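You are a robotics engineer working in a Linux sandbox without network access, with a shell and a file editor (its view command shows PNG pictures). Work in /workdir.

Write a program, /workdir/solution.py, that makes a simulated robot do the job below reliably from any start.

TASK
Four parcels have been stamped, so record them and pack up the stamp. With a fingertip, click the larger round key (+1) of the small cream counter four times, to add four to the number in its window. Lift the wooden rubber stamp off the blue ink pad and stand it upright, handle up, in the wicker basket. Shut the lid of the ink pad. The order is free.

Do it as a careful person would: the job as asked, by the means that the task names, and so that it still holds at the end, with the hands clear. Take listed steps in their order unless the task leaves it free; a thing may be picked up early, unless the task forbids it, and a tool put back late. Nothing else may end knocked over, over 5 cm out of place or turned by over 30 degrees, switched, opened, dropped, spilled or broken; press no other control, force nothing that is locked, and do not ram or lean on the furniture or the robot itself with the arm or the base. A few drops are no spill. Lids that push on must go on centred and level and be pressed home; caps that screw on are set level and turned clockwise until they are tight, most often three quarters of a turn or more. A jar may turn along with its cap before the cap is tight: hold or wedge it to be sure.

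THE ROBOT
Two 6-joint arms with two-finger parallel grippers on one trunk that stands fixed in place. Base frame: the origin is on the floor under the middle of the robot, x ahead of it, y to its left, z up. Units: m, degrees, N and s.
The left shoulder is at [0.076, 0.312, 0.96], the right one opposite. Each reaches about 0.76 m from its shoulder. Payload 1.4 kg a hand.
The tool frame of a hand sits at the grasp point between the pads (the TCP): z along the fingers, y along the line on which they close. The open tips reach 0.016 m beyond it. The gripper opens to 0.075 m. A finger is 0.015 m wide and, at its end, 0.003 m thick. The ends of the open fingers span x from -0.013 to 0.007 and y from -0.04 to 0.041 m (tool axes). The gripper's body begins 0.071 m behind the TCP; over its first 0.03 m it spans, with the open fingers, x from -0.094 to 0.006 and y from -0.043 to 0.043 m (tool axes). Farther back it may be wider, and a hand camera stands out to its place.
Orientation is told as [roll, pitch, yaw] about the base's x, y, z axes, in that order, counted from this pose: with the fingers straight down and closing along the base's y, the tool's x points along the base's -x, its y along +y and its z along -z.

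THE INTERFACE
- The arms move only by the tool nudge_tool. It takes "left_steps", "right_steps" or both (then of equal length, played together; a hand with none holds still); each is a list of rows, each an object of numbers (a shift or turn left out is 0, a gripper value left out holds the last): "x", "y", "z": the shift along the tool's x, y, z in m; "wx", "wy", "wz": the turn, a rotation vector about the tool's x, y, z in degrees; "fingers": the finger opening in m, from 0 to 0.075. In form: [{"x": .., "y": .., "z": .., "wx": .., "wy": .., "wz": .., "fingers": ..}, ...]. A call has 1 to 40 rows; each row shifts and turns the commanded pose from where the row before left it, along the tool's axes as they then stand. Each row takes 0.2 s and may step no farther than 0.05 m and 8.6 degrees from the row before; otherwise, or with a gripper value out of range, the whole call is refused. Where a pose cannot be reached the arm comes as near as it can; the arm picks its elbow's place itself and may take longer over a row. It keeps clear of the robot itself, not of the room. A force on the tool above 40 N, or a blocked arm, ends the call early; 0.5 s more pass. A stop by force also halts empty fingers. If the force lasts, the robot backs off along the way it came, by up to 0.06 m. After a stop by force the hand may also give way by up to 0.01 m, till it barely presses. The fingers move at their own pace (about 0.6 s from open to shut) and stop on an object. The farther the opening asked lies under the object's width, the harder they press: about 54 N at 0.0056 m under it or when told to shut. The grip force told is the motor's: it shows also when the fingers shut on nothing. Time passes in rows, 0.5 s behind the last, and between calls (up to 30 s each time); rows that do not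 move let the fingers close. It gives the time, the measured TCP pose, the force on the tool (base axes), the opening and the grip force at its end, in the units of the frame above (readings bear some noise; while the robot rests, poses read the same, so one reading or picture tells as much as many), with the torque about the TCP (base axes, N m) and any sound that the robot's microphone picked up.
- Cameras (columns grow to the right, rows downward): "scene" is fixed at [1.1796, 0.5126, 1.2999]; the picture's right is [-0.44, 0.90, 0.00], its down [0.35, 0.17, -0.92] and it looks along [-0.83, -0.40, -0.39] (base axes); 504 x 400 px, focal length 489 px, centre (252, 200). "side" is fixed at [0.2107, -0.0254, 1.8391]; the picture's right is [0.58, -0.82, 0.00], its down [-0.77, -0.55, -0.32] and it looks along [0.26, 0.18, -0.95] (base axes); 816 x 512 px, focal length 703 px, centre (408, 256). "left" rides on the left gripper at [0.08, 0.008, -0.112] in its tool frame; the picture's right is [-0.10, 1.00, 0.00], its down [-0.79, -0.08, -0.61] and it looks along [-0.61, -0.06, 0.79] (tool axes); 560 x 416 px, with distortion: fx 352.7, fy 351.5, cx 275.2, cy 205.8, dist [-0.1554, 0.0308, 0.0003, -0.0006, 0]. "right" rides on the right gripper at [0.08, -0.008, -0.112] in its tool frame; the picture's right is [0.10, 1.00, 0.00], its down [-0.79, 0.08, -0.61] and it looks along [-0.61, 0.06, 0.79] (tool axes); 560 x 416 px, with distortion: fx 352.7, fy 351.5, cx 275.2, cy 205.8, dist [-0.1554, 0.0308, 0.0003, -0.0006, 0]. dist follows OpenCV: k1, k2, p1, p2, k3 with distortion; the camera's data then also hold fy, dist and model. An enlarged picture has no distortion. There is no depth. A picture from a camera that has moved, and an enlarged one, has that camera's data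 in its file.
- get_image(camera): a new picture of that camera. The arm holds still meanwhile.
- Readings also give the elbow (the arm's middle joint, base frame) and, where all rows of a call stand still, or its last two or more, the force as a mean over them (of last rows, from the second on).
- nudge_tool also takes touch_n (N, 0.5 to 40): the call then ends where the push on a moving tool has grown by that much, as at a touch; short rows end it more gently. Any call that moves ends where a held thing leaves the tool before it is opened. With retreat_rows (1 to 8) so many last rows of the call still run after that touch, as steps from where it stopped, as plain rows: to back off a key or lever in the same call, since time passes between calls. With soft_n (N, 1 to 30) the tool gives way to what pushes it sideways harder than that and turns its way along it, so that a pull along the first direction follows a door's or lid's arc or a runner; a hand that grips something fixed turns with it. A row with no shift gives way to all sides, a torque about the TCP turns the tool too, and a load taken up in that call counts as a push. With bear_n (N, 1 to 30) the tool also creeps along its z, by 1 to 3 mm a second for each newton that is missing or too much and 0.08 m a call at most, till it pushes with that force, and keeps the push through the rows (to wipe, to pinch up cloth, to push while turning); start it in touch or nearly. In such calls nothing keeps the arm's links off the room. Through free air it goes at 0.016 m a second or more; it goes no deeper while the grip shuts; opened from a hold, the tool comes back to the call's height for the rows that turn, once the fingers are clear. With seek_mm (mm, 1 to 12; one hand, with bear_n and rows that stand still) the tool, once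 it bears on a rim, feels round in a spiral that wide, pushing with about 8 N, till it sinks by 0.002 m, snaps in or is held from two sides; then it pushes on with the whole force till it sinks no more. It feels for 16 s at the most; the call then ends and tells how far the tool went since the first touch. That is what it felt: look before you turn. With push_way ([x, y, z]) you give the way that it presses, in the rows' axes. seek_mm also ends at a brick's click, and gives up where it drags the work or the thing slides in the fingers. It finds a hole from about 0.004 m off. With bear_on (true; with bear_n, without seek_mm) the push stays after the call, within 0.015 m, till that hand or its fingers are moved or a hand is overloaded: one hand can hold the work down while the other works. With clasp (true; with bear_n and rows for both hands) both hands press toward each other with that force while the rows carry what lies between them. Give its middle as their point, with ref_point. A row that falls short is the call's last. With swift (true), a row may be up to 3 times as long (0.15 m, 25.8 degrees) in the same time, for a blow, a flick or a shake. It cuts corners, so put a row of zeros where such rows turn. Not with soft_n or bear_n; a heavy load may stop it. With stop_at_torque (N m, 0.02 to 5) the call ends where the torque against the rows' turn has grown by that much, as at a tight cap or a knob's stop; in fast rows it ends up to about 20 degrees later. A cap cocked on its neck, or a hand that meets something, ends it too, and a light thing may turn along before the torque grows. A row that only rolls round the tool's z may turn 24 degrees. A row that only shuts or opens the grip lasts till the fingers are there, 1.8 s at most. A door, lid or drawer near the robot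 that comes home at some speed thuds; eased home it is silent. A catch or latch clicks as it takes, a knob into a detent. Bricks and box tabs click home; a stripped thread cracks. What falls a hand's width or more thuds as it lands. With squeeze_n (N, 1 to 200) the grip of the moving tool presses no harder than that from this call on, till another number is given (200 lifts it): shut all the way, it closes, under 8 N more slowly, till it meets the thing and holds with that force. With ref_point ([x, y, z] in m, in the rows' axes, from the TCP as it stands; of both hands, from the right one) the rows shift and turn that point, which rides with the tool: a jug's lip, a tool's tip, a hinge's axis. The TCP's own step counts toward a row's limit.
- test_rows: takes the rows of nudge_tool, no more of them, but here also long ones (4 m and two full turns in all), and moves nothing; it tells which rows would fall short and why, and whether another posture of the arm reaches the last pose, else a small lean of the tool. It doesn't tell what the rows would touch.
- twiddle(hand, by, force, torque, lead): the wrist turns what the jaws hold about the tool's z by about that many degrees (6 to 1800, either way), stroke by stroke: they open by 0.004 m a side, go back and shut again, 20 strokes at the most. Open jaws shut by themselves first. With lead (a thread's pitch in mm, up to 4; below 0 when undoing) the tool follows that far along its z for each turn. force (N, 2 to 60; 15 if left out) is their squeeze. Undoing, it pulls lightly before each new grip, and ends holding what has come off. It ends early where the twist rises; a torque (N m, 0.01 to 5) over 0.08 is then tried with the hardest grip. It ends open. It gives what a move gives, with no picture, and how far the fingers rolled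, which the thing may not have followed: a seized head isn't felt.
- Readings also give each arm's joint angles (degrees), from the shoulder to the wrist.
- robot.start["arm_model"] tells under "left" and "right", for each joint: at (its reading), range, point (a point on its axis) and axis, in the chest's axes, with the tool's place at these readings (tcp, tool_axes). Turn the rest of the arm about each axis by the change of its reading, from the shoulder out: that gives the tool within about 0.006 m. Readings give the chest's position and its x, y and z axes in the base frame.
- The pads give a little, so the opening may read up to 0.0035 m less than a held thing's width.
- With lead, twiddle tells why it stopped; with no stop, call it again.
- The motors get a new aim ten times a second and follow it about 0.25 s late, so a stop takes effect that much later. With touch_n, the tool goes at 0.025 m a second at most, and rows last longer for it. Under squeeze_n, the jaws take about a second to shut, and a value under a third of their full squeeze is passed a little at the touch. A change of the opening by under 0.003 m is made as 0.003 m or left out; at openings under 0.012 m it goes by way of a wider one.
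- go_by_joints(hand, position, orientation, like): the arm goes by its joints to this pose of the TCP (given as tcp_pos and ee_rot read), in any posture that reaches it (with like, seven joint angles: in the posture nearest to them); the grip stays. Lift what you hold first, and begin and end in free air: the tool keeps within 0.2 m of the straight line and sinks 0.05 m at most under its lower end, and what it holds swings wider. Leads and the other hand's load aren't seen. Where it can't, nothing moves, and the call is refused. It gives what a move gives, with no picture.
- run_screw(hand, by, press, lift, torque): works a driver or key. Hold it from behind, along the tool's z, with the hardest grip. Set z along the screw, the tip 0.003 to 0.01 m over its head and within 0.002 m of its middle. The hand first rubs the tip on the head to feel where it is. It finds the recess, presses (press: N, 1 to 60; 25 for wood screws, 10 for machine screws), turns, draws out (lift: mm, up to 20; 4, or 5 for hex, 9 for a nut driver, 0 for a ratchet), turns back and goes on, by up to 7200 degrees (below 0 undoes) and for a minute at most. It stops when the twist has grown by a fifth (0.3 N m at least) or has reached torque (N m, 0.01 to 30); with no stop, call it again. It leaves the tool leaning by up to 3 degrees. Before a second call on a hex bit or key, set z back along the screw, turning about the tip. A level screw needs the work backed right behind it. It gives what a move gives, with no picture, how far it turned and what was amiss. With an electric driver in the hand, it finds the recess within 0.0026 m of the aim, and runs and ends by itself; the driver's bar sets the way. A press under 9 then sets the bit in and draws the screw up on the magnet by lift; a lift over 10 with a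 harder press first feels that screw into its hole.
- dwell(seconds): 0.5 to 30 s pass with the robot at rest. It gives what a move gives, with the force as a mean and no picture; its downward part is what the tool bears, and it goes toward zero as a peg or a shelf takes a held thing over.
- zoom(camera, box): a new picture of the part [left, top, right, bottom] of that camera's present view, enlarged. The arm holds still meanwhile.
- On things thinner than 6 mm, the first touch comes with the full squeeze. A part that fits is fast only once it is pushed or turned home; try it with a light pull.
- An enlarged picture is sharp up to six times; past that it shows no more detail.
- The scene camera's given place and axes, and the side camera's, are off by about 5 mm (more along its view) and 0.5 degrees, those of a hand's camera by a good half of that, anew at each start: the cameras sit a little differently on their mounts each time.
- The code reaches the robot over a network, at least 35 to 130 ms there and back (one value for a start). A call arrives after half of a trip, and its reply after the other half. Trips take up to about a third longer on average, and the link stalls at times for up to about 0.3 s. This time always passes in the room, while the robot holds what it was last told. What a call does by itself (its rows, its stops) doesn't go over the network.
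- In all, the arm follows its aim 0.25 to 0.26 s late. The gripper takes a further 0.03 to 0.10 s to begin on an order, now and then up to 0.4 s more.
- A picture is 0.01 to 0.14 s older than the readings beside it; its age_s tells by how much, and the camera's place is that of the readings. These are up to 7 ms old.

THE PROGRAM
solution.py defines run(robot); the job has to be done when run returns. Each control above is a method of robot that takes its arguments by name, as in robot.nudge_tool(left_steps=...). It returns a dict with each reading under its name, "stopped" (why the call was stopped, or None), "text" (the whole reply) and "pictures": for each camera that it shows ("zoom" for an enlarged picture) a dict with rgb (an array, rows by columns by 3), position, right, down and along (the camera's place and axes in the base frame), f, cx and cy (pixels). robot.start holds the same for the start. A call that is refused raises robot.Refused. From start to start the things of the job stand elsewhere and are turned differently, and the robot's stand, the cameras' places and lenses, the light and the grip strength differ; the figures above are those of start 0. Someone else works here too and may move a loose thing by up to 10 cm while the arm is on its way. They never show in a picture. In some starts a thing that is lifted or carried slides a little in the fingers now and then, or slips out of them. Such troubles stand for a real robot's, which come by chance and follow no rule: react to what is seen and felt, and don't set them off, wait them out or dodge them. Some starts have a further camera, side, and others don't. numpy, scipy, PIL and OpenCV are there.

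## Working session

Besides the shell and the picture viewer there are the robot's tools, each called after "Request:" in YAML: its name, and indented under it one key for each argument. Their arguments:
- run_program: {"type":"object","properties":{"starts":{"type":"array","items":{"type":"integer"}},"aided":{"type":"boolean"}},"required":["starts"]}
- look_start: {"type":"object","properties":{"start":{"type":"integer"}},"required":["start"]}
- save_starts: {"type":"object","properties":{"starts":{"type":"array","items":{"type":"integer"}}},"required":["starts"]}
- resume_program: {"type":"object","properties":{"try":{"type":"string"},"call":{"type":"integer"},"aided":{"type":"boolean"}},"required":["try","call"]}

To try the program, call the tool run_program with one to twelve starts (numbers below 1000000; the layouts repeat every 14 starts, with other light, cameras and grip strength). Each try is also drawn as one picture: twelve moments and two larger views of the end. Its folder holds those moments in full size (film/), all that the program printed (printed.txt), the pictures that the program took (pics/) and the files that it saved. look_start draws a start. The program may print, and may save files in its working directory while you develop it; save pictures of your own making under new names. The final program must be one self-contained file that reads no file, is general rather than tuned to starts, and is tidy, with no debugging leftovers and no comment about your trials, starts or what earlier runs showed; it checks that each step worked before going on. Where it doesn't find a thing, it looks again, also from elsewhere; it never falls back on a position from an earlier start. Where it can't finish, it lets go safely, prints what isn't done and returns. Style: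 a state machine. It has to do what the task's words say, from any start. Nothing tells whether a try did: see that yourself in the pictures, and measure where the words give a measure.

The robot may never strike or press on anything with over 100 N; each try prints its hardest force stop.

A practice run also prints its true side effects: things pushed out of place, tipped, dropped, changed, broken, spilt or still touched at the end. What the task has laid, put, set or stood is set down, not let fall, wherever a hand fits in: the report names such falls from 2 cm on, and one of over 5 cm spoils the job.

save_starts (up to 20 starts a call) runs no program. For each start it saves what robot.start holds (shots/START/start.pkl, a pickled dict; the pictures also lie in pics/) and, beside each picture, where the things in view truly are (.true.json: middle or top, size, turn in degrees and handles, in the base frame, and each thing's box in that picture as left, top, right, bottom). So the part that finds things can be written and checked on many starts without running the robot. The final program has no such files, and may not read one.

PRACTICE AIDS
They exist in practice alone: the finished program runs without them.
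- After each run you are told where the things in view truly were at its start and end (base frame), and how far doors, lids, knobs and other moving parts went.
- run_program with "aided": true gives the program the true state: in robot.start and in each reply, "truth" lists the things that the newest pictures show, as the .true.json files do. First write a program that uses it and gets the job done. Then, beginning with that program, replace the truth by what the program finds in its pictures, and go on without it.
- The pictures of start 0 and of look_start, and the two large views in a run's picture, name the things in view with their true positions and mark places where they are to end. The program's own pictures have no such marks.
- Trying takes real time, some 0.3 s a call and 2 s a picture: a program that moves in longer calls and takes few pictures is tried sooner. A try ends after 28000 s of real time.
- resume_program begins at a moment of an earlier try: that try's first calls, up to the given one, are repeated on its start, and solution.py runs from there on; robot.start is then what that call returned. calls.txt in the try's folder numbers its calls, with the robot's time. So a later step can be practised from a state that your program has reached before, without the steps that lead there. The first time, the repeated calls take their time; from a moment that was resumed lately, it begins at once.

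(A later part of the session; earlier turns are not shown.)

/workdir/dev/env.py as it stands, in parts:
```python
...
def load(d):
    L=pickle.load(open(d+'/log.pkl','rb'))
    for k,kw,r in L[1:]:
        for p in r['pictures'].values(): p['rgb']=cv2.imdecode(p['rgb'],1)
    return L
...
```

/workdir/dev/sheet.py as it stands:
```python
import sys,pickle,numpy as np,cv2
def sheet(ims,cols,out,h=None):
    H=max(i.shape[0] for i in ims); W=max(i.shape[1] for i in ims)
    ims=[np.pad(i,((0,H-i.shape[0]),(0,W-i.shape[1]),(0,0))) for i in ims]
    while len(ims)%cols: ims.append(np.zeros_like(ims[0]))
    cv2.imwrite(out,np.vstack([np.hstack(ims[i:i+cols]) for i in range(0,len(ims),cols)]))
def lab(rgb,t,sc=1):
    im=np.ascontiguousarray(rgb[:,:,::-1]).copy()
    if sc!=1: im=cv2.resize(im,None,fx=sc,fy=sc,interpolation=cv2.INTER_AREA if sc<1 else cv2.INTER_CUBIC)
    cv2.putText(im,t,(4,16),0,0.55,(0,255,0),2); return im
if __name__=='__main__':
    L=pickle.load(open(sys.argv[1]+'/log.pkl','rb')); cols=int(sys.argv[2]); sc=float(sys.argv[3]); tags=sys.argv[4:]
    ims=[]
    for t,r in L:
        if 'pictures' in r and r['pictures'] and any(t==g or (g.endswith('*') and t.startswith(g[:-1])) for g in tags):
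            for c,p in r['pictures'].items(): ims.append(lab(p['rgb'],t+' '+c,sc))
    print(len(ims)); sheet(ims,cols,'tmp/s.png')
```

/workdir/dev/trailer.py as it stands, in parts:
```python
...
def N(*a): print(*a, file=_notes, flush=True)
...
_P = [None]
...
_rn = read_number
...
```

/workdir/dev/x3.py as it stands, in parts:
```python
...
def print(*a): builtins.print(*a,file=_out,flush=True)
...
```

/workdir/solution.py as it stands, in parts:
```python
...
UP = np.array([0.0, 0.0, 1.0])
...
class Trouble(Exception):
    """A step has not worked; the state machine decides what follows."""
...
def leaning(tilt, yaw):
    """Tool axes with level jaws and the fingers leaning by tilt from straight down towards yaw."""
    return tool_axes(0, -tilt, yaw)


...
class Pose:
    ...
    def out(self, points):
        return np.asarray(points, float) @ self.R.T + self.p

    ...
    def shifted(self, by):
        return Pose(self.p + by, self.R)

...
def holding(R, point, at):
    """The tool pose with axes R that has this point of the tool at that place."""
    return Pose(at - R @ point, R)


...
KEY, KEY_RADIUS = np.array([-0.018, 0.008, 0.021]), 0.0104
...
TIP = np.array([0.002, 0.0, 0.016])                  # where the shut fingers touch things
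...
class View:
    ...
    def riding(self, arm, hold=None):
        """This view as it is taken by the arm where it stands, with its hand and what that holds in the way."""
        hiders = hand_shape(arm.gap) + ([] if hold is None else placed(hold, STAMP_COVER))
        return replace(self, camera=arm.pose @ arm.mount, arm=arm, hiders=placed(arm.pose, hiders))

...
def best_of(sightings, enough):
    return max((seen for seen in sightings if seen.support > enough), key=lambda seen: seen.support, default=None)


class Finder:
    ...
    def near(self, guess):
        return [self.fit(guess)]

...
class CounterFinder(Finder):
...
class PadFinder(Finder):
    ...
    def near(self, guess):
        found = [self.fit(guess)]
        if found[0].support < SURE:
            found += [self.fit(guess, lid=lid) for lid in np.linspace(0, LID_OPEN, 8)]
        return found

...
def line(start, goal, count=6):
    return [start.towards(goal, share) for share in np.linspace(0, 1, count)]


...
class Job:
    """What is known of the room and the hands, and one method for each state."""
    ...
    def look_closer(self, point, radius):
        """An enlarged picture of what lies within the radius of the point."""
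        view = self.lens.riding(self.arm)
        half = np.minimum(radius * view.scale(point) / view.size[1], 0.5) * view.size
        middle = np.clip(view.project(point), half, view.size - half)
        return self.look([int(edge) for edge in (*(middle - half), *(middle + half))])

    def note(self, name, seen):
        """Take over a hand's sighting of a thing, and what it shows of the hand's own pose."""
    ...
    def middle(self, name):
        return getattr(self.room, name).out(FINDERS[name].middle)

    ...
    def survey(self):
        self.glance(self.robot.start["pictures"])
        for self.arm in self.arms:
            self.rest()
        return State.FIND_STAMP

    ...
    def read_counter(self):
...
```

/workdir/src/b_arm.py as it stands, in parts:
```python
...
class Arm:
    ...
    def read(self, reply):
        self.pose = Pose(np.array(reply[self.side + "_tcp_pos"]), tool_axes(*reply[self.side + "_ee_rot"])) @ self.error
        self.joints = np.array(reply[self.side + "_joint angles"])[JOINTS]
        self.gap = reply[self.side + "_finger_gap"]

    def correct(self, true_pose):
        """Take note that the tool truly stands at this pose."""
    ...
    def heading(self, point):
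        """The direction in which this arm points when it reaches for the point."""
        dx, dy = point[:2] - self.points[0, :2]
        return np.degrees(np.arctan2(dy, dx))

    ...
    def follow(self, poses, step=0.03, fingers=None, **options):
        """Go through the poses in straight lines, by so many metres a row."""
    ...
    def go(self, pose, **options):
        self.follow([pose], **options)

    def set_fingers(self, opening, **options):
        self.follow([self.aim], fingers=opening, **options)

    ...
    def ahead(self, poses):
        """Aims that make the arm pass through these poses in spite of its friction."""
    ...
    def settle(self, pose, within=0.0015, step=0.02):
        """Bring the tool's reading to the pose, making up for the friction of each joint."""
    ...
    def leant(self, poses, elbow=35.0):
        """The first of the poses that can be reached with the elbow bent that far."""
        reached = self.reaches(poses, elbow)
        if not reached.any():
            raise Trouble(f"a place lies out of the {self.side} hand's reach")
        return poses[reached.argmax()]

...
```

```bash
cd /workdir && cat dev/trailer.py; echo ------; cat dev/press_mode.py; echo ------; cat dev/env.py; echo -----; cat dev/calls.py; echo -----; cat dev/pr.py; ls runs/016_start107; cat runs/016_start107/printed.txt | head -80
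```

```text
# ======== dev trailer
import pickle as _pk, time as _time, traceback as _tb
_notes = open('notes.txt', 'w'); _LOG = []
np.set_printoptions(precision=1, suppress=True, linewidth=200)
def N(*a): print(*a, file=_notes, flush=True)
class _Proxy:
    def __init__(s, r): s._r = r; s.start = r.start; s.Refused = r.Refused; s.n = 0; s.T = {}; s.t = 0; s._truth(r.start); _LOG.append(('start', {}, r.start))
    def _truth(s, r):
        for o in r.get('truth', []) or []:
            if 'centre' in o and o['name'] in ('row key of the counter', 'ink pad', 'rubber stamp', 'work basket', 'lid of the ink pad'):
                old = s.T.get(o['name'])
                if old and (np.linalg.norm(np.subtract(o['centre'], old['centre'])) > .003 or abs(o.get('tilt', 0) - old.get('tilt', 0)) > 2): N('   TRUE', o['name'], o['centre'], o.get('yaw'), o.get('tilt'), o.get('now', ''))
                s.T[o['name']] = o
        r['T'] = dict(s.T)
    def __getattr__(s, k):
        def call(**kw):
            r = getattr(s._r, k)(**kw); s.n += 1; s._truth(r); s.t = r.get('t', s.t)
            r2 = dict(r); r2['pictures'] = {c: dict(p, rgb=cv2.imencode('.png', p['rgb'])[1]) for c, p in (r.get('pictures') or {}).items()}
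            _LOG.append((k, kw, r2))
            if r.get('stopped'): N('   STOP', s.n, r['stopped'])
            if 'sound' in r and r['sound']: N('   sound', s.n, r['sound'])
            return r
        return call
def _wrap(cls, name, after):
    f = getattr(cls, name)
    def g(s, *a, **k):
        r = f(s, *a, **k); after(s, r, *a, **k); return r
    setattr(cls, name, g)
_P = [None]
def _err(arm): return 'err %s %s' % ((arm.error.out(WRIST) - WRIST) * 1000, Rotation.from_matrix(arm.error.R).as_rotvec(degrees=True))
def _note(s, r, name, seen):
    if not seen: N(' ', _P[0].n, name, 'NOT SEEN', _sup[-6:])
    else: N(' ', _P[0].n, s.arm.side[0], name, 'sup %.2f' % seen.support, seen.pose.p * 1000, 'yaw %.0f' % seen.pose.yaw, 'lid %.1f' % seen.lid if name == 'pad' else '', _err(s.arm), 'tip-key %s' % ((s.arm.pose.out(TIP) - seen.pose.out(KEY)) * 1000) if name == 'counter' else 'grip-knob %s' % ((GRIP - s.arm.pose.into(seen.pose.out(KNOB))) * 1000) if name == 'stamp' else '')
    _sup.clear()
_sup = []
_wrap(Job, 'note', _note)
_wrap(Finder, 'fit', lambda s, r, *a, **k: _sup.append(round(float(r.support), 2)))
_wrap(Job, 'check_hold', lambda s, r, v: N(' ', _P[0].n, 'hold knob', s.hold.out(KNOB) * 1000, 'axis', s.hold.R[:, 2] * 57.3, 'gap', s.arm.gap, 'sups', _sup[-3:]))
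_wrap(StampFinder, 'in_hand', lambda s, r, h: r is None and N('   in_hand failed'))
_wrap(Job, 'glance', lambda s, r, p: N('  glance', *[(n, (getattr(s.room, n).p[:2] * 1000).round().tolist(), round(getattr(s.room, n).yaw)) for n in ('counter', 'pad', 'basket') if getattr(s.room, n)]))
def _state(name):
    f = getattr(Job, name)
    def g(s):
        N(name.upper(), 'call', _P[0].n, 't', _P[0].t, 'cpu %.1f' % _time.process_time())
        try: return f(s)
        except Trouble as e: N('  TROUBLE', e, _sup[-4:]); raise
    setattr(Job, name, g)
for _s in State:
    if hasattr(Job, _s.name.lower()): _state(_s.name.lower())
_run = run
def run(robot):
    _P[0] = _Proxy(robot)
    try: _run(_P[0])
    except Exception: N(_tb.format_exc()); print('CRASH', _tb.format_exc()[-300:])
    finally:
        N('END call', _P[0].n, 't', _P[0].t, 'cpu %.1f' % _time.process_time()); _pk.dump(_LOG, open('log.pkl', 'wb'))
_rn = read_number
def read_number(view, counter):
    n = _rn(view, counter); N('   NUMBER', n); return n
------

def _run(robot):
    job = Job(robot); job.survey(); job.read_counter(); arm, room = job.arm, job.room
    arm.set_fingers(0.0, squeeze_n=20)
    def tip(mm): return holding(axes, TIP, key + mm / 1000 * UP)
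    def now(): return _P[0].T['row key of the counter']['now'] * 1000
    def scene():
        v = View.of(robot.start['pictures']['scene']); c = v.project(job.middle('counter'))
        v = View.of(robot.zoom(camera='scene', box=[int(c[0] - 42), int(c[1] - 33), int(c[0] + 42), int(c[1] + 33)])['pictures']['zoom'])
        s = CounterFinder(v, room).fit(room.counter); return _rn(v, s.pose)
    key = room.counter.out(KEY + [-0.002, 0.001, 0]); axes = leaning(12, arm.heading(key))
    arm.settle(tip(6)); N('scene', scene())
    def step(mm):
        arm.go(arm.aim.shifted(UP * mm / 1000)); return '%.1f%s' % (now(), '*' if 'click' in _LOG[-1][2]['text'] else '')
    def down():
        out = []
        while now() < 1.25 and len(out) < 25: out.append(step(-1))
        N('RESULT down', *out, '->', scene())
    down()
    for level in (1.1, 0.9, 0.7, 0.5, 0.3, 0.05):
        out = []
        while now() > level + 0.01 and len(out) < 25: out.append(step(0.8))
        N('RESULT up', *out, '->', scene()); down()
    for i in range(5): N('RESULT deeper', step(-5), _LOG[-1][2]['left_contact_force'])
    arm.go(tip(70), step=0.049); N('RESULT', scene())
------
import sys,glob,time,json,pickle,os; sys.path.insert(0,'dev')
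for f in sorted(glob.glob('src/*.py')): exec(compile(open(f).read(),f,'exec'))
from sheet import sheet,lab
from multiprocessing import Pool
cv2.setNumThreads(1)
np.set_printoptions(precision=2,suppress=True,linewidth=170)
def draw(im,view,parts,col=(0,255,0),merged=True,sc=1):
    w,n,_=outline_points(view,parts,merged,3)
    if len(w)==0: return
    for p in view.project(w@np.vstack(parts)): cv2.circle(im,tuple(int(v) for v in ((p+.5)*sc-.5)*16),10,col,-1,cv2.LINE_AA,4)
def truth(r):
    T=r['T']; o=T['ink pad']; pad=Pose.flat(*o['centre'][:2],o['yaw']+90)
    o=T['rubber stamp']; st=Pose.flat(*o['centre'][:2],o['yaw']+90,o['centre'][2]-.039)
    o=T['work basket']; b=Pose.flat(*o['centre'][:2],o['yaw'])
    k=T['row key of the counter']['centre']; c=Pose.flat(k[0]+.018,k[1]-.008,0)
    return Room(c,pad,T['lid of the ink pad']['now'],st,b)
SHOTS=sorted(glob.glob('shots/*'),key=lambda d:int(d.split('/')[1]))
def shot(d):
    s=pickle.load(open(d+'/start.pkl','rb')); T={}
    for f in glob.glob(d+'/pics/*.true.json'):
        for o in json.load(open(f))['things']:
            if 'centre' in o: T[o['name']]=o
    s['T']=T; return s
def u8(v): return v.rgb.astype(np.uint8)
def load(d):
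    L=pickle.load(open(d+'/log.pkl','rb'))
    for k,kw,r in L[1:]:
        for p in r['pictures'].values(): p['rgb']=cv2.imdecode(p['rgb'],1)
    return L
class Replay:
    class Refused(Exception): pass
    def __init__(s,L): s.L=L; s.start=L[0][2]; s.n=0
    def __getattr__(s,k):
        def call(**kw):
            s.n+=1; return s.L[s.n][2]
        return call
-----
# python3 dev/calls.py RUN cols scale n n n ... (or a-b) -> tmp/s.png of the pictures at those calls
import sys,pickle,cv2; sys.path.insert(0,'dev')
from sheet import sheet,lab
L=pickle.load(open(sys.argv[1]+'/log.pkl','rb')); ns=[]
for a in sys.argv[4:]: ns+= list(range(int(a.split('-')[0]),int(a.split('-')[1])+1)) if '-' in a else [int(a)]
ims=[lab(p['rgb'] if n==0 else cv2.imdecode(p['rgb'],1),f'{n} {c}',float(sys.argv[3])) for n in ns if n<len(L) for c,p in L[n][2]['pictures'].items()]
sheet(ims,int(sys.argv[2]),'tmp/s.png'); print(len(ims))
-----
import sys,pickle,glob
R=[pickle.load(open(f,'rb')) for a in sys.argv[1:] for f in sorted(glob.glob(f'runs/{a}_*/result.pkl'))]
for k in R[0]:
    print(k.replace("'",'').ljust(52),' | '.join(''.join(str(n) for n,_ in r.get(k,[]))+' %5.1f'%(sum(d for _,d in r.get(k,[]))/4/max(1,len(r.get(k,[])))) for r in R))
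calls.txt
film
film.png
log.pkl
notes.txt
pics
printed.txt
solution.py
```

```bash
cd /workdir && cat runs/016_start107/notes.txt | cut -c1-220; python3 - <<'E'
import pickle
L=pickle.load(open('runs/016_start107/log.pkl','rb'))
print([(i,k) for i,(k,kw,r) in enumerate(L) if k=='zoom'])
print(L[30][2]['text'])
print(L[30][2]['T']['row key of the counter'])
print({k:v for k,v in L[30][2]['T'].items() if 'counter' in k})
E
```

```text
SURVEY call 0 t 0 cpu 1.1
  glance ('counter', [507.0, 144.0], 0) ('pad', [504.0, -26.0], 0) ('basket', [521.0, -266.0], 118)
READ_COUNTER call 2 t 7.2 cpu 3.4
  5 l counter sup 0.83 [511.7 153.3 780. ] yaw -1  err [-0.  -0.  -0.1] [ 0.2 -2.7 -0. ] tip-key [-38.1   1.2 198.5]
  7 l counter sup 0.94 [516.7 154.6 780. ] yaw -1  err [0.1 0.  0.2] [-0.3 -3.5  0.1] tip-key [-9.  -3.7 95.7]
  9 l counter sup 0.94 [517.6 153.7 780. ] yaw -1  err [0.  0.  0.2] [-0.4 -3.8  0.1] tip-key [-7.7 -0.7 80.5]
   NUMBER 0
scene None
RESULT down -0.0 -0.0 -0.0 -0.0 -0.0 -0.0 -0.0 -0.0 0.0 0.0 0.1 0.5 0.9* 1.2 1.2 1.2 1.2 1.2 1.2 1.3 -> None
RESULT up 1.3 1.3 1.2 1.2 1.2 1.2 1.2 1.2 1.2 1.2 1.2 1.2 1.0 -> None
RESULT down 1.0 1.1 1.1 1.2 1.2 1.2 1.2 1.2 1.2 1.2 1.3 -> None
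RESULT up 1.3 1.3 1.3 1.3 1.2 1.2 1.2 1.2 1.2 1.2 1.2 1.1 1.1 1.1 1.1 1.1 1.1 0.6 -> None
RESULT down 0.6 0.6 0.6 0.7 0.8 0.8 0.8 1.0 1.2 1.2 1.2 1.2 1.2 1.2 1.3 -> None
RESULT up 1.3 1.3 1.3 1.2 1.2 1.2 1.2 1.2 1.2 1.2 1.2 1.2 1.2 1.2 1.1 1.1 0.7 -> None
RESULT down 0.7 0.7 0.7 0.8 1.1 1.2 1.2 1.2 1.2 1.2 1.2 1.2 1.2 1.3 -> None
RESULT up 1.3 1.3 1.3 1.3 1.2 1.2 1.2 1.2 1.2 1.2 1.2 1.2 1.2 1.1 1.0 1.0 1.0 1.0 -0.0 -> None
RESULT down -0.0 0.0 0.0 0.1 0.5 0.6* 0.6 1.0 1.2 1.2 1.2 1.2 1.2 1.2 1.3 -> None
RESULT up 1.3 1.3 1.3 1.2 1.2 1.2 1.2 1.2 1.2 1.2 1.2 1.2 1.2 1.1 1.1 1.1 1.1 1.1 1.1 0.9 0.5 0.5 0.1 -> None
RESULT down 0.1 0.1 0.1 0.1 0.1 0.1 0.1 0.2 0.2 0.8* 1.2 1.2 1.2 1.2 1.2 1.2 1.2 1.2 1.3 -> None
RESULT up 1.3 1.3 1.2 1.2 1.2 1.2 1.2 1.2 1.2 1.2 1.2 1.2 1.2 1.2 1.2 0.9 0.9 0.9 0.9 0.9 0.4 0.4 -0.0 -> None
RESULT down -0.0 -0.0 -0.0 -0.0 -0.0 -0.0 0.0 0.1 0.4 0.9* 1.0 1.2 1.2 1.2 1.2 1.3 -> None
RESULT deeper 1.3 [0.8, -0.5, 8.2]
RESULT deeper 1.4 [1.8, -0.3, 10.0]
RESULT deeper 1.4 [2.4, -0.1, 11.2]
RESULT deeper 1.5 [1.6, -0.3, 13.5]
RESULT deeper 1.5 [0.9, -0.6, 15.3]
   TRUE row key of the counter [0.494, 0.157, 0.8] None None -0.0
RESULT None
END call 257 t 219.6 cpu 10.4
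[(9, 'zoom'), (14, 'zoom'), (35, 'zoom'), (49, 'zoom'), (61, 'zoom'), (80, 'zoom'), (96, 'zoom'), (114, 'zoom'), (129, 'zoom'), (149, 'zoom'), (165, 'zoom'), (189, 'zoom'), (209, 'zoom'), (233, 'zoom'), (250, 'zoom'), (257, 'zoom')]
t: 36.3
left_tcp_pos: [0.4926, 0.164, 0.8151]
left_ee_rot: [-0.4, -8.1, -17.4]
left_contact_force: [0.4, -0.1, 3.3]
left_wrist_torque: [0.02, 0.04, 0.07]
left_finger_gap: 0.0
left_gripper_force: 10.1
left_joint angles: [17.3, 49.8, 0.0, 70.4, 51.8, 89.6, -0.1]
left_elbow: [0.2722, 0.2338, 1.131]
right_tcp_pos: [0.2785, -0.3812, 1.0306]
right_ee_rot: [-0.3, -14.8, -15.0]
right_contact_force: [1.1, 0.6, 0.9]
right_wrist_torque: [-0.02, 0.06, -0.06]
right_finger_gap: 0.0749
right_gripper_force: 0.0
right_joint angles: [-20.2, -11.3, 0.0, 102.3, 74.2, 89.0, -5.0]
right_elbow: [0.0301, -0.2891, 1.2189]
left joints allow a turn about the tool's z of: [120.0, -120.0]
chest position: [-0.0001, 0.0001, 0.9599]
chest axes: [[1.0, 0.0, 0.0001], [0.0, 1.0, 0.0], [-0.0001, 0.0, 1.0]]
{'name': 'row key of the counter', 'centre': [0.492, 0.158, 0.798], 'handles': [[0.492, 0.158, 0.8]], 'moves': 'slides', 'axis': [0.0, 0.0, -1.0], 'now': 0.0012, 'shut_open': [0.0, 0.002]}
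{'row key of the counter': {'name': 'row key of the counter', 'centre': [0.492, 0.158, 0.798], 'handles': [[0.492, 0.158, 0.8]], 'moves': 'slides', 'axis': [0.0, 0.0, -1.0], 'now': 0.0012, 'shut_open': [0.0, 0.002]}}
```

```bash
cd /workdir && python3 dev/calls.py runs/016_start107 4 0.6 14 35 49 61 80 96 114 129 149 165 189 209 233 250 257
```

```text
15
```

View /workdir/tmp/s.png

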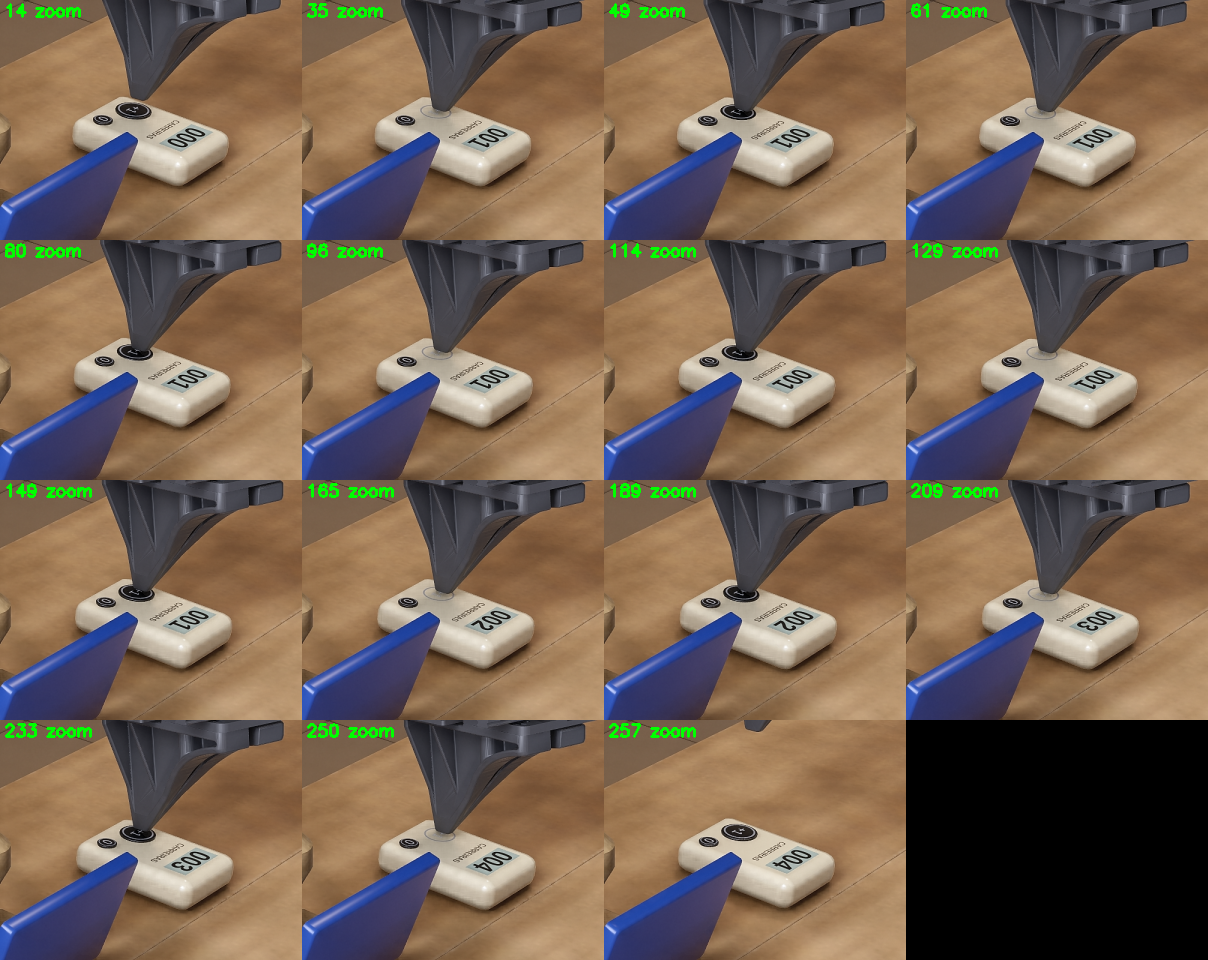

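```bash
cd /workdir && python3 - <<'E'
import pickle
L=pickle.load(open('runs/016_start107/log.pkl','rb'))
for i,(k,kw,r) in enumerate(L):
    if 'click' in r.get('text',''):
        print(i,list(r.keys())); print([l for l in r['text'].splitlines() if 'click' in l]); print({k:v for k,v in r.items() if 'click' in str(v) and k!='text'}); break
for i in range(14,35): print(i,L[i][2].get('left_tcp_pos'),L[i][2].get('left_contact_force'),L[i][2]['T']['row key of the counter']['now'])
E
grep -h "" runs/009_start101/printed.txt | head; tail -5 runs/009_start101/calls.txt | cut -c1-200
```

```text
27 ['stopped', 'text', 't', 'left_tcp_pos', 'left_ee_rot', 'left_contact_force', 'left_wrist_torque', 'left_finger_gap', 'left_gripper_force', 'left_joint angles', 'left_elbow', 'right_tcp_pos', 'right_ee_rot', 'right_contact_force', 'right_wrist_torque', 'right_finger_gap', 'right_gripper_force', 'right_joint angles', 'right_elbow', "left joints allow a turn about the tool's z of", 'chest position', 'chest axes', 'heard', 'truth', 'pictures', 'T']
['heard: click']
{'heard': 'click'}
14 None None -0.0
15 [0.4919, 0.1634, 0.822] [-3.4, 1.2, -0.2] -0.0
16 [0.4915, 0.1639, 0.8211] [-4.6, 1.3, 0.6] -0.0
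17 [0.4923, 0.1634, 0.821] [0.0, -0.5, 0.7] -0.0
18 [0.4923, 0.1633, 0.8198] [-3.6, 0.8, 0.7] -0.0
19 [0.4927, 0.163, 0.8183] [-9.6, 4.1, 1.0] -0.0
20 [0.4928, 0.1637, 0.818] [-4.4, 0.9, 1.4] -0.0
21 [0.4928, 0.164, 0.8173] [-4.5, 1.2, 1.0] -0.0
22 [0.4928, 0.164, 0.8163] [-2.6, 0.4, 0.9] -0.0
23 [0.4927, 0.1639, 0.8164] [0.1, 0.3, 2.0] 0.0
24 [0.4927, 0.1638, 0.8163] [-0.8, 0.2, 2.6] 0.0
25 [0.4928, 0.1642, 0.816] [-2.6, 0.8, 2.2] 0.0001
26 [0.4927, 0.164, 0.8158] [-1.2, -0.5, 2.0] 0.0005
27 [0.4925, 0.1638, 0.8155] [-1.3, 0.3, 2.4] 0.0009
28 [0.4925, 0.1638, 0.8152] [-0.4, -0.2, 4.0] 0.0012
29 [0.4927, 0.1642, 0.8152] [-1.6, 1.0, 3.4] 0.0012
30 [0.4926, 0.164, 0.8151] [0.4, -0.1, 3.3] 0.0012
31 [0.4926, 0.1637, 0.8151] [-1.1, 0.5, 5.3] 0.0012
32 [0.4928, 0.1641, 0.815] [-2.1, 1.2, 5.3] 0.0012
33 [0.4927, 0.1639, 0.815] [0.0, -0.8, 5.1] 0.0012
34 [0.4928, 0.1635, 0.8148] [-2.0, 1.7, 4.9] 0.0013
81 121.8 s zoom
82 125.7 s nudge_tool
83 127.0 s nudge_tool
84 127.1 s zoom
85 131.0 s nudge_tool
```

```bash
cd /workdir && python3 - <<'E'
import re
s=open('src/b_arm.py').read()
s=s.replace('''        self.gap = reply[self.side + "_finger_gap"]
''','''        self.gap = reply[self.side + "_finger_gap"]
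        self.heard = str(reply.get("heard", ""))
''')
open('src/b_arm.py','w').write(s)
E
cat > dev/press_mode.py <<'E'

def _run(robot):
    job = Job(robot); job.survey(); job.read_counter(); arm, room = job.arm, job.room
    arm.set_fingers(0.0, squeeze_n=20)
    def now(): return _P[0].T['row key of the counter']['now'] * 1000
    R = {}
    def look(r):
        view = job.look_closer(job.middle("counter"), r)
        if not job.note("counter", best_of(CounterFinder(view, room).near(room.counter), 0.7)): raise Trouble('lost')
        return view
    number = job.number
    try:
      for rep in range(20):
        for mode in ('step', 'ramp', 'step0'):
            key = room.counter.out(KEY); start = room.counter.p
            axes = arm.leant([holding(leaning(tilt, arm.heading(key)), TIP, key + 0.08 * UP) for tilt in range(13, 50, 3)], 25.0).R
            def tip(h): return holding(axes, TIP, key + h * UP)
            for _ in range(3):
                arm.settle(tip(0.014), within=0.002)
                look(0.05); key = room.counter.out(KEY)
                if np.linalg.norm((arm.pose.out(TIP) - key)[:2]) < 0.003: break
            trace = []
            if mode == 'ramp':
                arm.follow(arm.ahead([tip(0.004)]), step=0.004)
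                deep = arm.aim.shifted(-0.0135 * UP)
                arm.follow(line(arm.aim, deep, 10)[1:] + [deep, deep.shifted(0.048 * UP), tip(0.08)], step=0.049); trace.append(arm.heard)
            else:
                arm.follow(arm.ahead([tip(0.003)]), step=0.004)
                for i in range(12):
                    if 'click' in arm.heard: break
                    arm.go(arm.aim.shifted(-0.0015 * UP)); trace.append('%.1f%s' % (now(), '*' if arm.heard else ''))
                deep = arm.aim.shifted(-0.0015 * UP) if mode == 'step' else arm.aim
                arm.follow(([deep, deep] if mode == 'step' else []) + [deep.shifted(0.048 * UP), tip(0.08)], step=0.049); trace.append(arm.heard)
            view = look(0.055); n = _rn(view.riding(arm), room.counter)
            d = 9 if n is None or number is None else n - number; number = n
            R.setdefault(mode, []).append((d, (room.counter.p - start)[0] * 4000))
            N('RESULT', mode, d, *trace)
    finally:
        _pk.dump(R, open('result.pkl', 'wb')); del _LOG[60:]
        print({k: ''.join(str(d) for d, _ in v) for k, v in R.items()})
E
cat src/*.py dev/trailer.py dev/press_mode.py > solution.py; python3 -c "import ast;ast.parse(open('solution.py').read())"
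```

```text
(no output)
```

Request:
run_program:
  starts: [0,100,104,105,107,3]
  aided: true

```text
start 0: the program ran to its end; ended at 689 s after 771 calls; force stops 0; side effects: none; picture: runs/017_start0/film.png
truly, at the start (base frame, m): row key of the counter middle [0.542, 0.208, 0.8], slid to -0.0 (shut 0.0, open 0.002); rubber stamp middle [0.582, 0.03, 0.831], turned -90.0 degrees; work basket top [0.576, -0.178, 0.788], turned 96.0 degrees; lid of the ink pad middle [0.633, 0.03, 0.822], turned to 105.1 degrees (shut 0.0, open 180.0); work basket middle [0.576, -0.178, 0.83], turned 96.0 degrees; ink pad middle [0.582, 0.03, 0.786], turned -90.0 degrees
truly, at the end (base frame, m): row key of the counter middle [0.531, 0.211, 0.8], slid to -0.0 (shut 0.0, open 0.002); rubber stamp middle [0.582, 0.03, 0.831], turned -90.0 degrees; work basket top [0.576, -0.178, 0.788], turned 96.0 degrees; lid of the ink pad middle [0.633, 0.03, 0.822], turned to 105.1 degrees (shut 0.0, open 180.0); zero key of the counter middle [0.526, 0.187, 0.8], slid to -0.0 (shut 0.0, open 0.002); row counter middle [0.549, 0.204, 0.79], turned -88.0 degrees; ink pad middle [0.582, 0.03, 0.786], turned -90.0 degrees; slack turn of waxed cord middle [0.836, 0.105, 0.798]; spool of waxed cord middle [0.845, 0.056, 0.815], turned 153.0 degrees; button blank middle [0.75, 0.52, 0.785], turned -90.0 degrees; ball of ladder ribbon middle [0.813, -0.046, 0.833], turned 75.0 degrees; work basket middle [0.576, -0.178, 0.83], turned 96.0 degrees; button blank middle [0.785, 0.52, 0.785], turned -90.0 degrees; wrapped ball of striped viscose middle [0.906, 0.014, 0.835], turned 73.0 degrees; needle gauge middle [0.9, 0.43, 0.782], turned -90.0 degrees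; spool of braided cord middle [0.958, 0.119, 0.826], turned 97.0 degrees
truly, parts that move: row key of the counter slides from 0 (shut) to 2 (open) mm: -0 at the start, -0 to 1.3 on the way, -0 at the end; lid of the ink pad turns from 0 (shut) to 180 (open) degrees: 105.1 at the start, 105.1 to 105.1 on the way, 105.1 at the end; zero key of the counter slides from 0 (shut) to 2 (open) mm: -0 at the start, -0 to -0 on the way, -0 at the end
{'step': '11111111111111111111', 'ramp': '11112111111111111111', 'step0': '01011011111111111111'}

start 100: the program ran to its end; ended at 746 s after 852 calls; force stops 0; side effects: none; picture: runs/017_start100/film.png
truly, at the start (base frame, m): row key of the counter middle [0.442, 0.258, 0.8], slid to -0.0 (shut 0.0, open 0.002); rubber stamp middle [0.43, -0.104, 0.831], turned -90.0 degrees; work basket top [0.442, -0.358, 0.788], turned -143.0 degrees; lid of the ink pad middle [0.481, -0.104, 0.822], turned to 105.1 degrees (shut 0.0, open 180.0); work basket middle [0.442, -0.358, 0.83], turned -143.0 degrees; zero key of the counter middle [0.436, 0.234, 0.8], slid to -0.0 (shut 0.0, open 0.002); row counter middle [0.46, 0.25, 0.79], turned -90.0 degrees; ink pad middle [0.43, -0.104, 0.786], turned -90.0 degrees
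truly, at the end (base frame, m): row key of the counter middle [0.424, 0.26, 0.8], slid to -0.0 (shut 0.0, open 0.002); rubber stamp middle [0.43, -0.104, 0.831], turned -90.0 degrees; work basket top [0.442, -0.358, 0.788], turned -143.0 degrees; lid of the ink pad middle [0.481, -0.104, 0.822], turned to 105.1 degrees (shut 0.0, open 180.0); zero key of the counter middle [0.419, 0.236, 0.8], slid to -0.0 (shut 0.0, open 0.002); row counter middle [0.442, 0.252, 0.79], turned -88.0 degrees; work basket middle [0.442, -0.358, 0.83], turned -143.0 degrees; slack turn of waxed cord middle [0.736, 0.155, 0.798]; spool of waxed cord middle [0.745, 0.106, 0.815], turned 153.0 degrees; ink pad middle [0.43, -0.104, 0.786], turned -90.0 degrees; ball of ladder ribbon middle [0.713, 0.004, 0.833], turned 75.0 degrees; button blank middle [0.65, 0.57, 0.785], turned -90.0 degrees; wrapped ball of striped viscose middle [0.806, 0.064, 0.835], turned 73.0 degrees; spool of braided cord middle [0.858, 0.169, 0.826], turned 97.0 degrees; needle gauge middle [0.8, 0.48, 0.782], turned -90.0 degrees
truly, parts that move: row key of the counter slides from 0 (shut) to 2 (open) mm: -0 at the start, -0 to 1.3 on the way, -0 at the end; lid of the ink pad turns from 0 (shut) to 180 (open) degrees: 105.1 at the start, 105.1 to 105.1 on the way, 105.1 at the end; zero key of the counter slides from 0 (shut) to 2 (open) mm: -0 at the start, -0 to -0 on the way, -0 at the end
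{'step': '11111111111111111111', 'ramp': '11111111111111111111', 'step0': '11111111111111112111'}

start 104: the program ran to its end; ended at 903 s after 1068 calls; force stops 0; side effects: none; picture: runs/017_start104/film.png
truly, at the start (base frame, m): row key of the counter middle [0.492, 0.208, 0.8], slid to -0.0 (shut 0.0, open 0.002); rubber stamp middle [0.48, -0.082, 0.831], turned -90.0 degrees; work basket top [0.537, -0.363, 0.788], turned 150.0 degrees; lid of the ink pad middle [0.531, -0.082, 0.822], turned to 105.1 degrees (shut 0.0, open 180.0); ink pad middle [0.48, -0.082, 0.786], turned -90.0 degrees; work basket middle [0.537, -0.363, 0.83], turned 150.0 degrees; zero key of the counter middle [0.486, 0.184, 0.8], slid to -0.0 (shut 0.0, open 0.002); row counter middle [0.51, 0.2, 0.79], turned -90.0 degrees; lever of the button press middle [0.693, 0.582, 1.087], turned to -0.0 degrees (shut 0.0, open 62.0)
truly, at the end (base frame, m): row key of the counter middle [0.485, 0.209, 0.8], slid to -0.0 (shut 0.0, open 0.002); rubber stamp middle [0.48, -0.082, 0.831], turned -90.0 degrees; work basket top [0.537, -0.363, 0.788], turned 150.0 degrees; lid of the ink pad middle [0.531, -0.082, 0.822], turned to 105.1 degrees (shut 0.0, open 180.0); zero key of the counter middle [0.48, 0.184, 0.8], slid to -0.0 (shut 0.0, open 0.002); row counter middle [0.503, 0.202, 0.79], turned -87.0 degrees; ink pad middle [0.48, -0.082, 0.786], turned -90.0 degrees; slack turn of waxed cord middle [0.786, 0.105, 0.798]; work basket middle [0.537, -0.363, 0.83], turned 150.0 degrees; spool of waxed cord middle [0.795, 0.056, 0.815], turned 153.0 degrees; ball of ladder ribbon middle [0.763, -0.046, 0.833], turned 75.0 degrees; wrapped ball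 of striped viscose middle [0.856, 0.014, 0.835], turned 73.0 degrees; needle gauge middle [0.85, 0.43, 0.782], turned -90.0 degrees; spool of braided cord middle [0.908, 0.119, 0.826], turned 97.0 degrees
truly, parts that move: row key of the counter slides from 0 (shut) to 2 (open) mm: -0 at the start, -0 to 1.2 on the way, -0 at the end; lid of the ink pad turns from 0 (shut) to 180 (open) degrees: 105.1 at the start, 105.1 to 105.1 on the way, 105.1 at the end; zero key of the counter slides from 0 (shut) to 2 (open) mm: -0 at the start, -0 to -0 on the way, -0 at the end; lever of the button press turns from 0 (shut) to 62 (open) degrees: -0 at the start, -0 to -0 on the way, -0 at the end
{'step': '11111111111112111110', 'ramp': '11111111111111111110', 'step0': '11111011011111011010'}

start 105: the program ran to its end; ended at 1028 s after 1166 calls; force stops 0; side effects: none; picture: runs/017_start105/film.png
truly, at the start (base frame, m): row key of the counter middle [0.442, 0.258, 0.8], slid to -0.0 (shut 0.0, open 0.002); rubber stamp middle [0.43, -0.016, 0.831], turned -90.0 degrees; work basket top [0.427, -0.334, 0.788], turned 94.0 degrees; lid of the ink pad middle [0.481, -0.016, 0.822], turned to 105.1 degrees (shut 0.0, open 180.0); zero key of the counter middle [0.436, 0.234, 0.8], slid to -0.0 (shut 0.0, open 0.002); row counter middle [0.46, 0.25, 0.79], turned -90.0 degrees; work basket middle [0.427, -0.334, 0.83], turned 94.0 degrees; ink pad middle [0.43, -0.016, 0.786], turned -90.0 degrees
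truly, at the end (base frame, m): row key of the counter middle [0.437, 0.257, 0.8], slid to -0.0 (shut 0.0, open 0.002); rubber stamp middle [0.43, -0.016, 0.831], turned -90.0 degrees; work basket top [0.427, -0.334, 0.788], turned 94.0 degrees; lid of the ink pad middle [0.481, -0.016, 0.822], turned to 105.1 degrees (shut 0.0, open 180.0); zero key of the counter middle [0.432, 0.233, 0.8], slid to -0.0 (shut 0.0, open 0.002); row counter middle [0.455, 0.25, 0.79], turned -87.0 degrees; work basket middle [0.427, -0.334, 0.83], turned 94.0 degrees; ink pad middle [0.43, -0.016, 0.786], turned -90.0 degrees; slack turn of waxed cord middle [0.736, 0.155, 0.798]; spool of waxed cord middle [0.745, 0.106, 0.815], turned 153.0 degrees; ball of ladder ribbon middle [0.713, 0.004, 0.833], turned 75.0 degrees; button blank middle [0.65, 0.57, 0.785], turned -90.0 degrees; wrapped ball of striped viscose middle [0.806, 0.064, 0.835], turned 73.0 degrees; button blank middle [0.685, 0.57, 0.785], turned -90.0 degrees; spool of braided cord middle [0.858, 0.169, 0.826], turned 97.0 degrees; needle gauge middle [0.8, 0.48, 0.782], turned -90.0 degrees
truly, parts that move: row key of the counter slides from 0 (shut) to 2 (open) mm: -0 at the start, -0 to 1.2 on the way, -0 at the end; lid of the ink pad turns from 0 (shut) to 180 (open) degrees: 105.1 at the start, 105.1 to 105.1 on the way, 105.1 at the end; zero key of the counter slides from 0 (shut) to 2 (open) mm: -0 at the start, -0 to -0 on the way, -0 at the end; lever of the button press turns from 0 (shut) to 62 (open) degrees: -0 at the start, -0 to -0 on the way, -0 at the end
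{'step': '11111111111111101000', 'ramp': '11111111121111100000', 'step0': '10101020000111000000'}

start 107: the program ran to its end; ended at 653 s after 635 calls; force stops 0; side effects: none; picture: runs/017_start107/film.png
truly, at the start (base frame, m): row key of the counter middle [0.492, 0.158, 0.8], slid to -0.0 (shut 0.0, open 0.002); rubber stamp middle [0.508, -0.02, 0.831], turned -90.0 degrees; work basket top [0.514, -0.266, 0.788], turned -61.0 degrees; lid of the ink pad middle [0.559, -0.02, 0.822], turned to 105.1 degrees (shut 0.0, open 180.0); work basket middle [0.514, -0.266, 0.83], turned -61.0 degrees; zero key of the counter middle [0.486, 0.134, 0.8], slid to -0.0 (shut 0.0, open 0.002); ink pad middle [0.508, -0.02, 0.786], turned -90.0 degrees; row counter middle [0.51, 0.15, 0.79], turned -90.0 degrees
truly, at the end (base frame, m): row key of the counter middle [0.488, 0.16, 0.8], slid to -0.0 (shut 0.0, open 0.002); rubber stamp middle [0.508, -0.02, 0.831], turned -90.0 degrees; work basket top [0.514, -0.266, 0.788], turned -61.0 degrees; lid of the ink pad middle [0.559, -0.02, 0.822], turned to 105.1 degrees (shut 0.0, open 180.0); zero key of the counter middle [0.483, 0.135, 0.8], slid to -0.0 (shut 0.0, open 0.002); row counter middle [0.506, 0.152, 0.79], turned -89.0 degrees; ink pad middle [0.508, -0.02, 0.786], turned -90.0 degrees; slack turn of waxed cord middle [0.786, 0.055, 0.798]; work basket middle [0.514, -0.266, 0.83], turned -61.0 degrees; spool of waxed cord middle [0.795, 0.006, 0.815], turned 153.0 degrees; ball of ladder ribbon middle [0.763, -0.096, 0.833], turned 75.0 degrees; wrapped ball of striped viscose middle [0.856, -0.036, 0.835], turned 73.0 degrees; spool of braided cord middle [0.908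, 0.069, 0.826], turned 97.0 degrees; needle gauge middle [0.85, 0.38, 0.782], turned -90.0 degrees
truly, parts that move: row key of the counter slides from 0 (shut) to 2 (open) mm: -0 at the start, -0 to 1.2 on the way, -0 at the end; lid of the ink pad turns from 0 (shut) to 180 (open) degrees: 105.1 at the start, 105.1 to 105.1 on the way, 105.1 at the end; zero key of the counter slides from 0 (shut) to 2 (open) mm: -0 at the start, -0 to -0 on the way, -0 at the end; lever of the button press turns from 0 (shut) to 62 (open) degrees: -0 at the start, -0 to -0 on the way, -0 at the end
{'step': '11111111111111111111', 'ramp': '11111111011112111111', 'step0': '01111111111110111111'}

start 3: the program ran to its end; ended at 740 s after 733 calls; force stops 0; side effects: none; picture: runs/017_start3/film.png
truly, at the start (base frame, m): row key of the counter middle [0.442, 0.208, 0.8], slid to -0.0 (shut 0.0, open 0.002); rubber stamp middle [0.509, 0.03, 0.831], turned -90.0 degrees; work basket top [0.462, -0.176, 0.788], turned -152.0 degrees; lid of the ink pad middle [0.56, 0.03, 0.822], turned to 105.1 degrees (shut 0.0, open 180.0); work basket middle [0.462, -0.176, 0.83], turned -152.0 degrees; ink pad middle [0.509, 0.03, 0.786], turned -90.0 degrees; zero key of the counter middle [0.436, 0.184, 0.8], slid to -0.0 (shut 0.0, open 0.002); lever of the button press middle [0.643, 0.582, 1.087], turned to -0.0 degrees (shut 0.0, open 62.0); row counter middle [0.46, 0.2, 0.79], turned -90.0 degrees
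truly, at the end (base frame, m): row key of the counter middle [0.431, 0.21, 0.8], slid to -0.0 (shut 0.0, open 0.002); rubber stamp middle [0.509, 0.03, 0.831], turned -90.0 degrees; work basket top [0.462, -0.176, 0.788], turned -152.0 degrees; lid of the ink pad middle [0.56, 0.03, 0.822], turned to 105.1 degrees (shut 0.0, open 180.0); zero key of the counter middle [0.426, 0.186, 0.8], slid to -0.0 (shut 0.0, open 0.002); row counter middle [0.45, 0.203, 0.79], turned -88.0 degrees; ink pad middle [0.509, 0.03, 0.786], turned -90.0 degrees; slack turn of waxed cord middle [0.736, 0.105, 0.798]; work basket middle [0.462, -0.176, 0.83], turned -152.0 degrees; spool of waxed cord middle [0.745, 0.056, 0.815], turned 153.0 degrees; ball of ladder ribbon middle [0.713, -0.046, 0.833], turned 75.0 degrees; button blank middle [0.65, 0.52, 0.785], turned -90.0 degrees; button blank middle [0.685, 0.52, 0.785], turned -90.0 degrees; wrapped ball of striped viscose middle [0.806, 0.014, 0.835], turned 73.0 degrees; spool of braided cord middle [0.858, 0.119, 0.826], turned 97.0 degrees; needle gauge middle [0.8, 0.43, 0.782], turned -90.0 degrees
truly, parts that move: row key of the counter slides from 0 (shut) to 2 (open) mm: -0 at the start, -0 to 1.2 on the way, -0 at the end; lid of the ink pad turns from 0 (shut) to 180 (open) degrees: 105.1 at the start, 105.1 to 105.1 on the way, 105.1 at the end; zero key of the counter slides from 0 (shut) to 2 (open) mm: -0 at the start, -0 to -0 on the way, -0 at the end; lever of the button press turns from 0 (shut) to 62 (open) degrees: -0 at the start, -0 to -0 on the way, -0 at the end
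{'step': '11111111111111111111', 'ramp': '11111111111111111111', 'step0': '11101111111111101101'}
```

```bash
cd /workdir; for s in 100 104 105; do echo == $s; grep -n "RESULT [a-z0]* 2" runs/017_start$s/notes.txt; done; grep RESULT runs/017_start0/notes.txt | head -24; grep RESULT runs/017_start105/notes.txt | sed -n '1,6p;15,24p;55,60p';  grep "l counter" runs/017_start105/notes.txt | awk 'NR%10==1' | cut -c1-150
```

```text
== 100
196:RESULT step0 2 
== 104
161:RESULT step 2 
== 105
74:RESULT step0 2 
103:RESULT ramp 2 
RESULT step 1 -0.0 0.6* 
RESULT ramp 1 click
RESULT step0 0 
RESULT step 1 -0.0 -0.0 -0.0 0.4 0.4 0.5 0.8* 
RESULT ramp 1 click
RESULT step0 1 
RESULT step 1 -0.0 0.1 0.4 1.1* 
RESULT ramp 1 click
RESULT step0 0 0.5 0.5* 
RESULT step 1 
RESULT ramp 1 
RESULT step0 1 -0.0 0.3 1.0* 
RESULT step 1 0.9* 
RESULT ramp 2 
RESULT step0 1 
RESULT step 1 -0.0 0.4 0.9* 
RESULT ramp 1 click
RESULT step0 0 0.6* 
RESULT step 1 
RESULT ramp 1 click
RESULT step0 1 
RESULT step 1 0.5* 
RESULT ramp 1 click
RESULT step0 1 
RESULT step 1 -0.0 -0.0 0.0 1.2* 
RESULT ramp 1 click
RESULT step0 1 -0.0 -0.0 0.2 0.8* 
RESULT step 1 -0.0 -0.0 -0.0 -0.0 0.6* 
RESULT ramp 1 click
RESULT step0 0 -0.0 -0.0 -0.0 0.1 0.5* 
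RESULT step0 1 -0.0 -0.0 -0.0 -0.0 -0.0 0.2 0.2 1.1* 
RESULT step 1 -0.0 -0.0 -0.0 -0.0 -0.0 0.1 0.2 1.1* 
RESULT ramp 1 click
RESULT step0 0 -0.0 0.5* 
RESULT step 1 -0.0 -0.0 -0.0 0.4 0.7* 
RESULT ramp 1 click
RESULT step0 2 
RESULT step 1 -0.0 -0.0 -0.0 -0.0 -0.0 0.3 1.0* 
RESULT ramp 1 click
RESULT step0 0 -0.0 -0.0 -0.0 -0.0 0.3 0.6* 
RESULT step 0 -0.0 -0.0 -0.0 -0.0 -0.0 -0.0 -0.0 -0.0 -0.0 -0.0 -0.0 -0.0 
RESULT ramp 0 
RESULT step0 0 -0.0 -0.0 -0.0 -0.0 -0.0 -0.0 -0.0 -0.0 -0.0 -0.0 -0.0 -0.0 
RESULT step 0 -0.0 -0.0 -0.0 -0.0 -0.0 -0.0 -0.0 -0.0 -0.0 -0.0 -0.0 -0.0 
RESULT ramp 0 
RESULT step0 0 -0.0 -0.0 -0.0 -0.0 -0.0 -0.0 -0.0 -0.0 -0.0 -0.0 -0.0 -0.0 
  5 l counter sup 0.82 [459.8 252.7 780. ] yaw 2  err [-0.  -0.  -0.1] [-0.5 -0.9  0.1] tip-key [-35.8  -8.7 194.9]
  45 l counter sup 0.95 [463.7 252.4 780. ] yaw 2  err [ 0.  -0.   0.9] [-0.6 -1.9  0.2] tip-key [-2.6 -1.  72.8]
  91 l counter sup 0.94 [462.2 250.5 780. ] yaw 2  err [-0.1 -0.   1.1] [-0.6 -1.8  0.2] tip-key [-0.9 -1.1 74.5]
  137 l counter sup 0.89 [458.8 252.  780. ] yaw 2  err [-0.4 -0.   0.3] [-0.7 -0.6  0.2] tip-key [-0.2 -0.6 12.9]
  195 l counter sup 0.94 [460.6 252.2 780. ] yaw 2  err [-0.4 -0.   1. ] [-0.7 -2.   0.2] tip-key [-0.6 -2.2 72.8]
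  254 l counter sup 0.93 [458.6 251.4 780. ] yaw 3  err [-0.4 -0.   1.2] [-0.6 -1.6  0.2] tip-key [ 0.9 -2.  71.8]
  314 l counter sup 0.88 [456.4 252.5 780. ] yaw 3  err [-0.6 -0.1  0.5] [-0.9 -0.6  0.3] tip-key [ 1.3 -4.3 10.1]
  372 l counter sup 0.89 [456.  252.2 780. ] yaw 3  err [-0.7 -0.1  0.4] [-0.9 -0.8  0.3] tip-key [ 2.8 -2.5 11.2]
  430 l counter sup 0.86 [455.5 252.4 780. ] yaw 3  err [-0.8 -0.1  0.1] [-0.8 -0.5  0.3] tip-key [ 0.6 -3.2 10.1]
  487 l counter sup 0.89 [455.1 252.6 780. ] yaw 3  err [-0.8 -0.1  0.4] [-0.9 -0.9  0.3] tip-key [ 4.5 -2.9  9.5]
  547 l counter sup 0.89 [454.7 252.7 780. ] yaw 3  err [-0.8 -0.1  0.5] [-0.9 -0.8  0.3] tip-key [ 2.2 -5.4  8.3]
  606 l counter sup 0.88 [454.  252.7 780. ] yaw 3  err [-0.9 -0.1  0.3] [-1.1 -0.9  0.4] tip-key [ 3.7 -4.7  9.3]
  666 l counter sup 0.88 [451.5 252.3 780. ] yaw 3  err [-0.9 -0.1  0.4] [-0.9 -0.8  0.3] tip-key [ 4.7 -5.2  8. ]
  725 l counter sup 0.88 [451.7 252.8 780. ] yaw 3  err [-0.9 -0.1  0.3] [-1.2 -1.   0.4] tip-key [ 4.8 -4.6  8.7]
  800 l counter sup 0.89 [447.5 253.9 780. ] yaw 4  err [-0.9 -0.2  0.6] [-1.1 -1.1  0.4] tip-key [ 6.8 -8.   7.6]
  869 l counter sup 0.89 [450.1 254.  780. ] yaw 4  err [-1.  -0.2  0.4] [-1.1 -1.1  0.4] tip-key [ 5.3 -6.6  6.7]
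  944 l counter sup 0.90 [450.4 253.9 780. ] yaw 4  err [-0.9 -0.2  0.8] [-1.2 -1.   0.4] tip-key [ 9.1 -9.4  6.4]
  1010 l counter sup 0.90 [450.9 253.5 780. ] yaw 4  err [-1.  -0.2  0.6] [-1.2 -1.1  0.5] tip-key [  8.4 -11.2   5.9]
  1085 l counter sup 0.90 [455.6 252.2 780. ] yaw 4  err [-1.  -0.2  0.6] [-1.2 -1.1  0.5] tip-key [ 10.7 -10.8   5. ]
  1151 l counter sup 0.89 [456.5 252.5 780. ] yaw 4  err [-1.  -0.2  0.4] [-1.1 -1.2  0.4] tip-key [ 10.2 -12.7   3.7]
```

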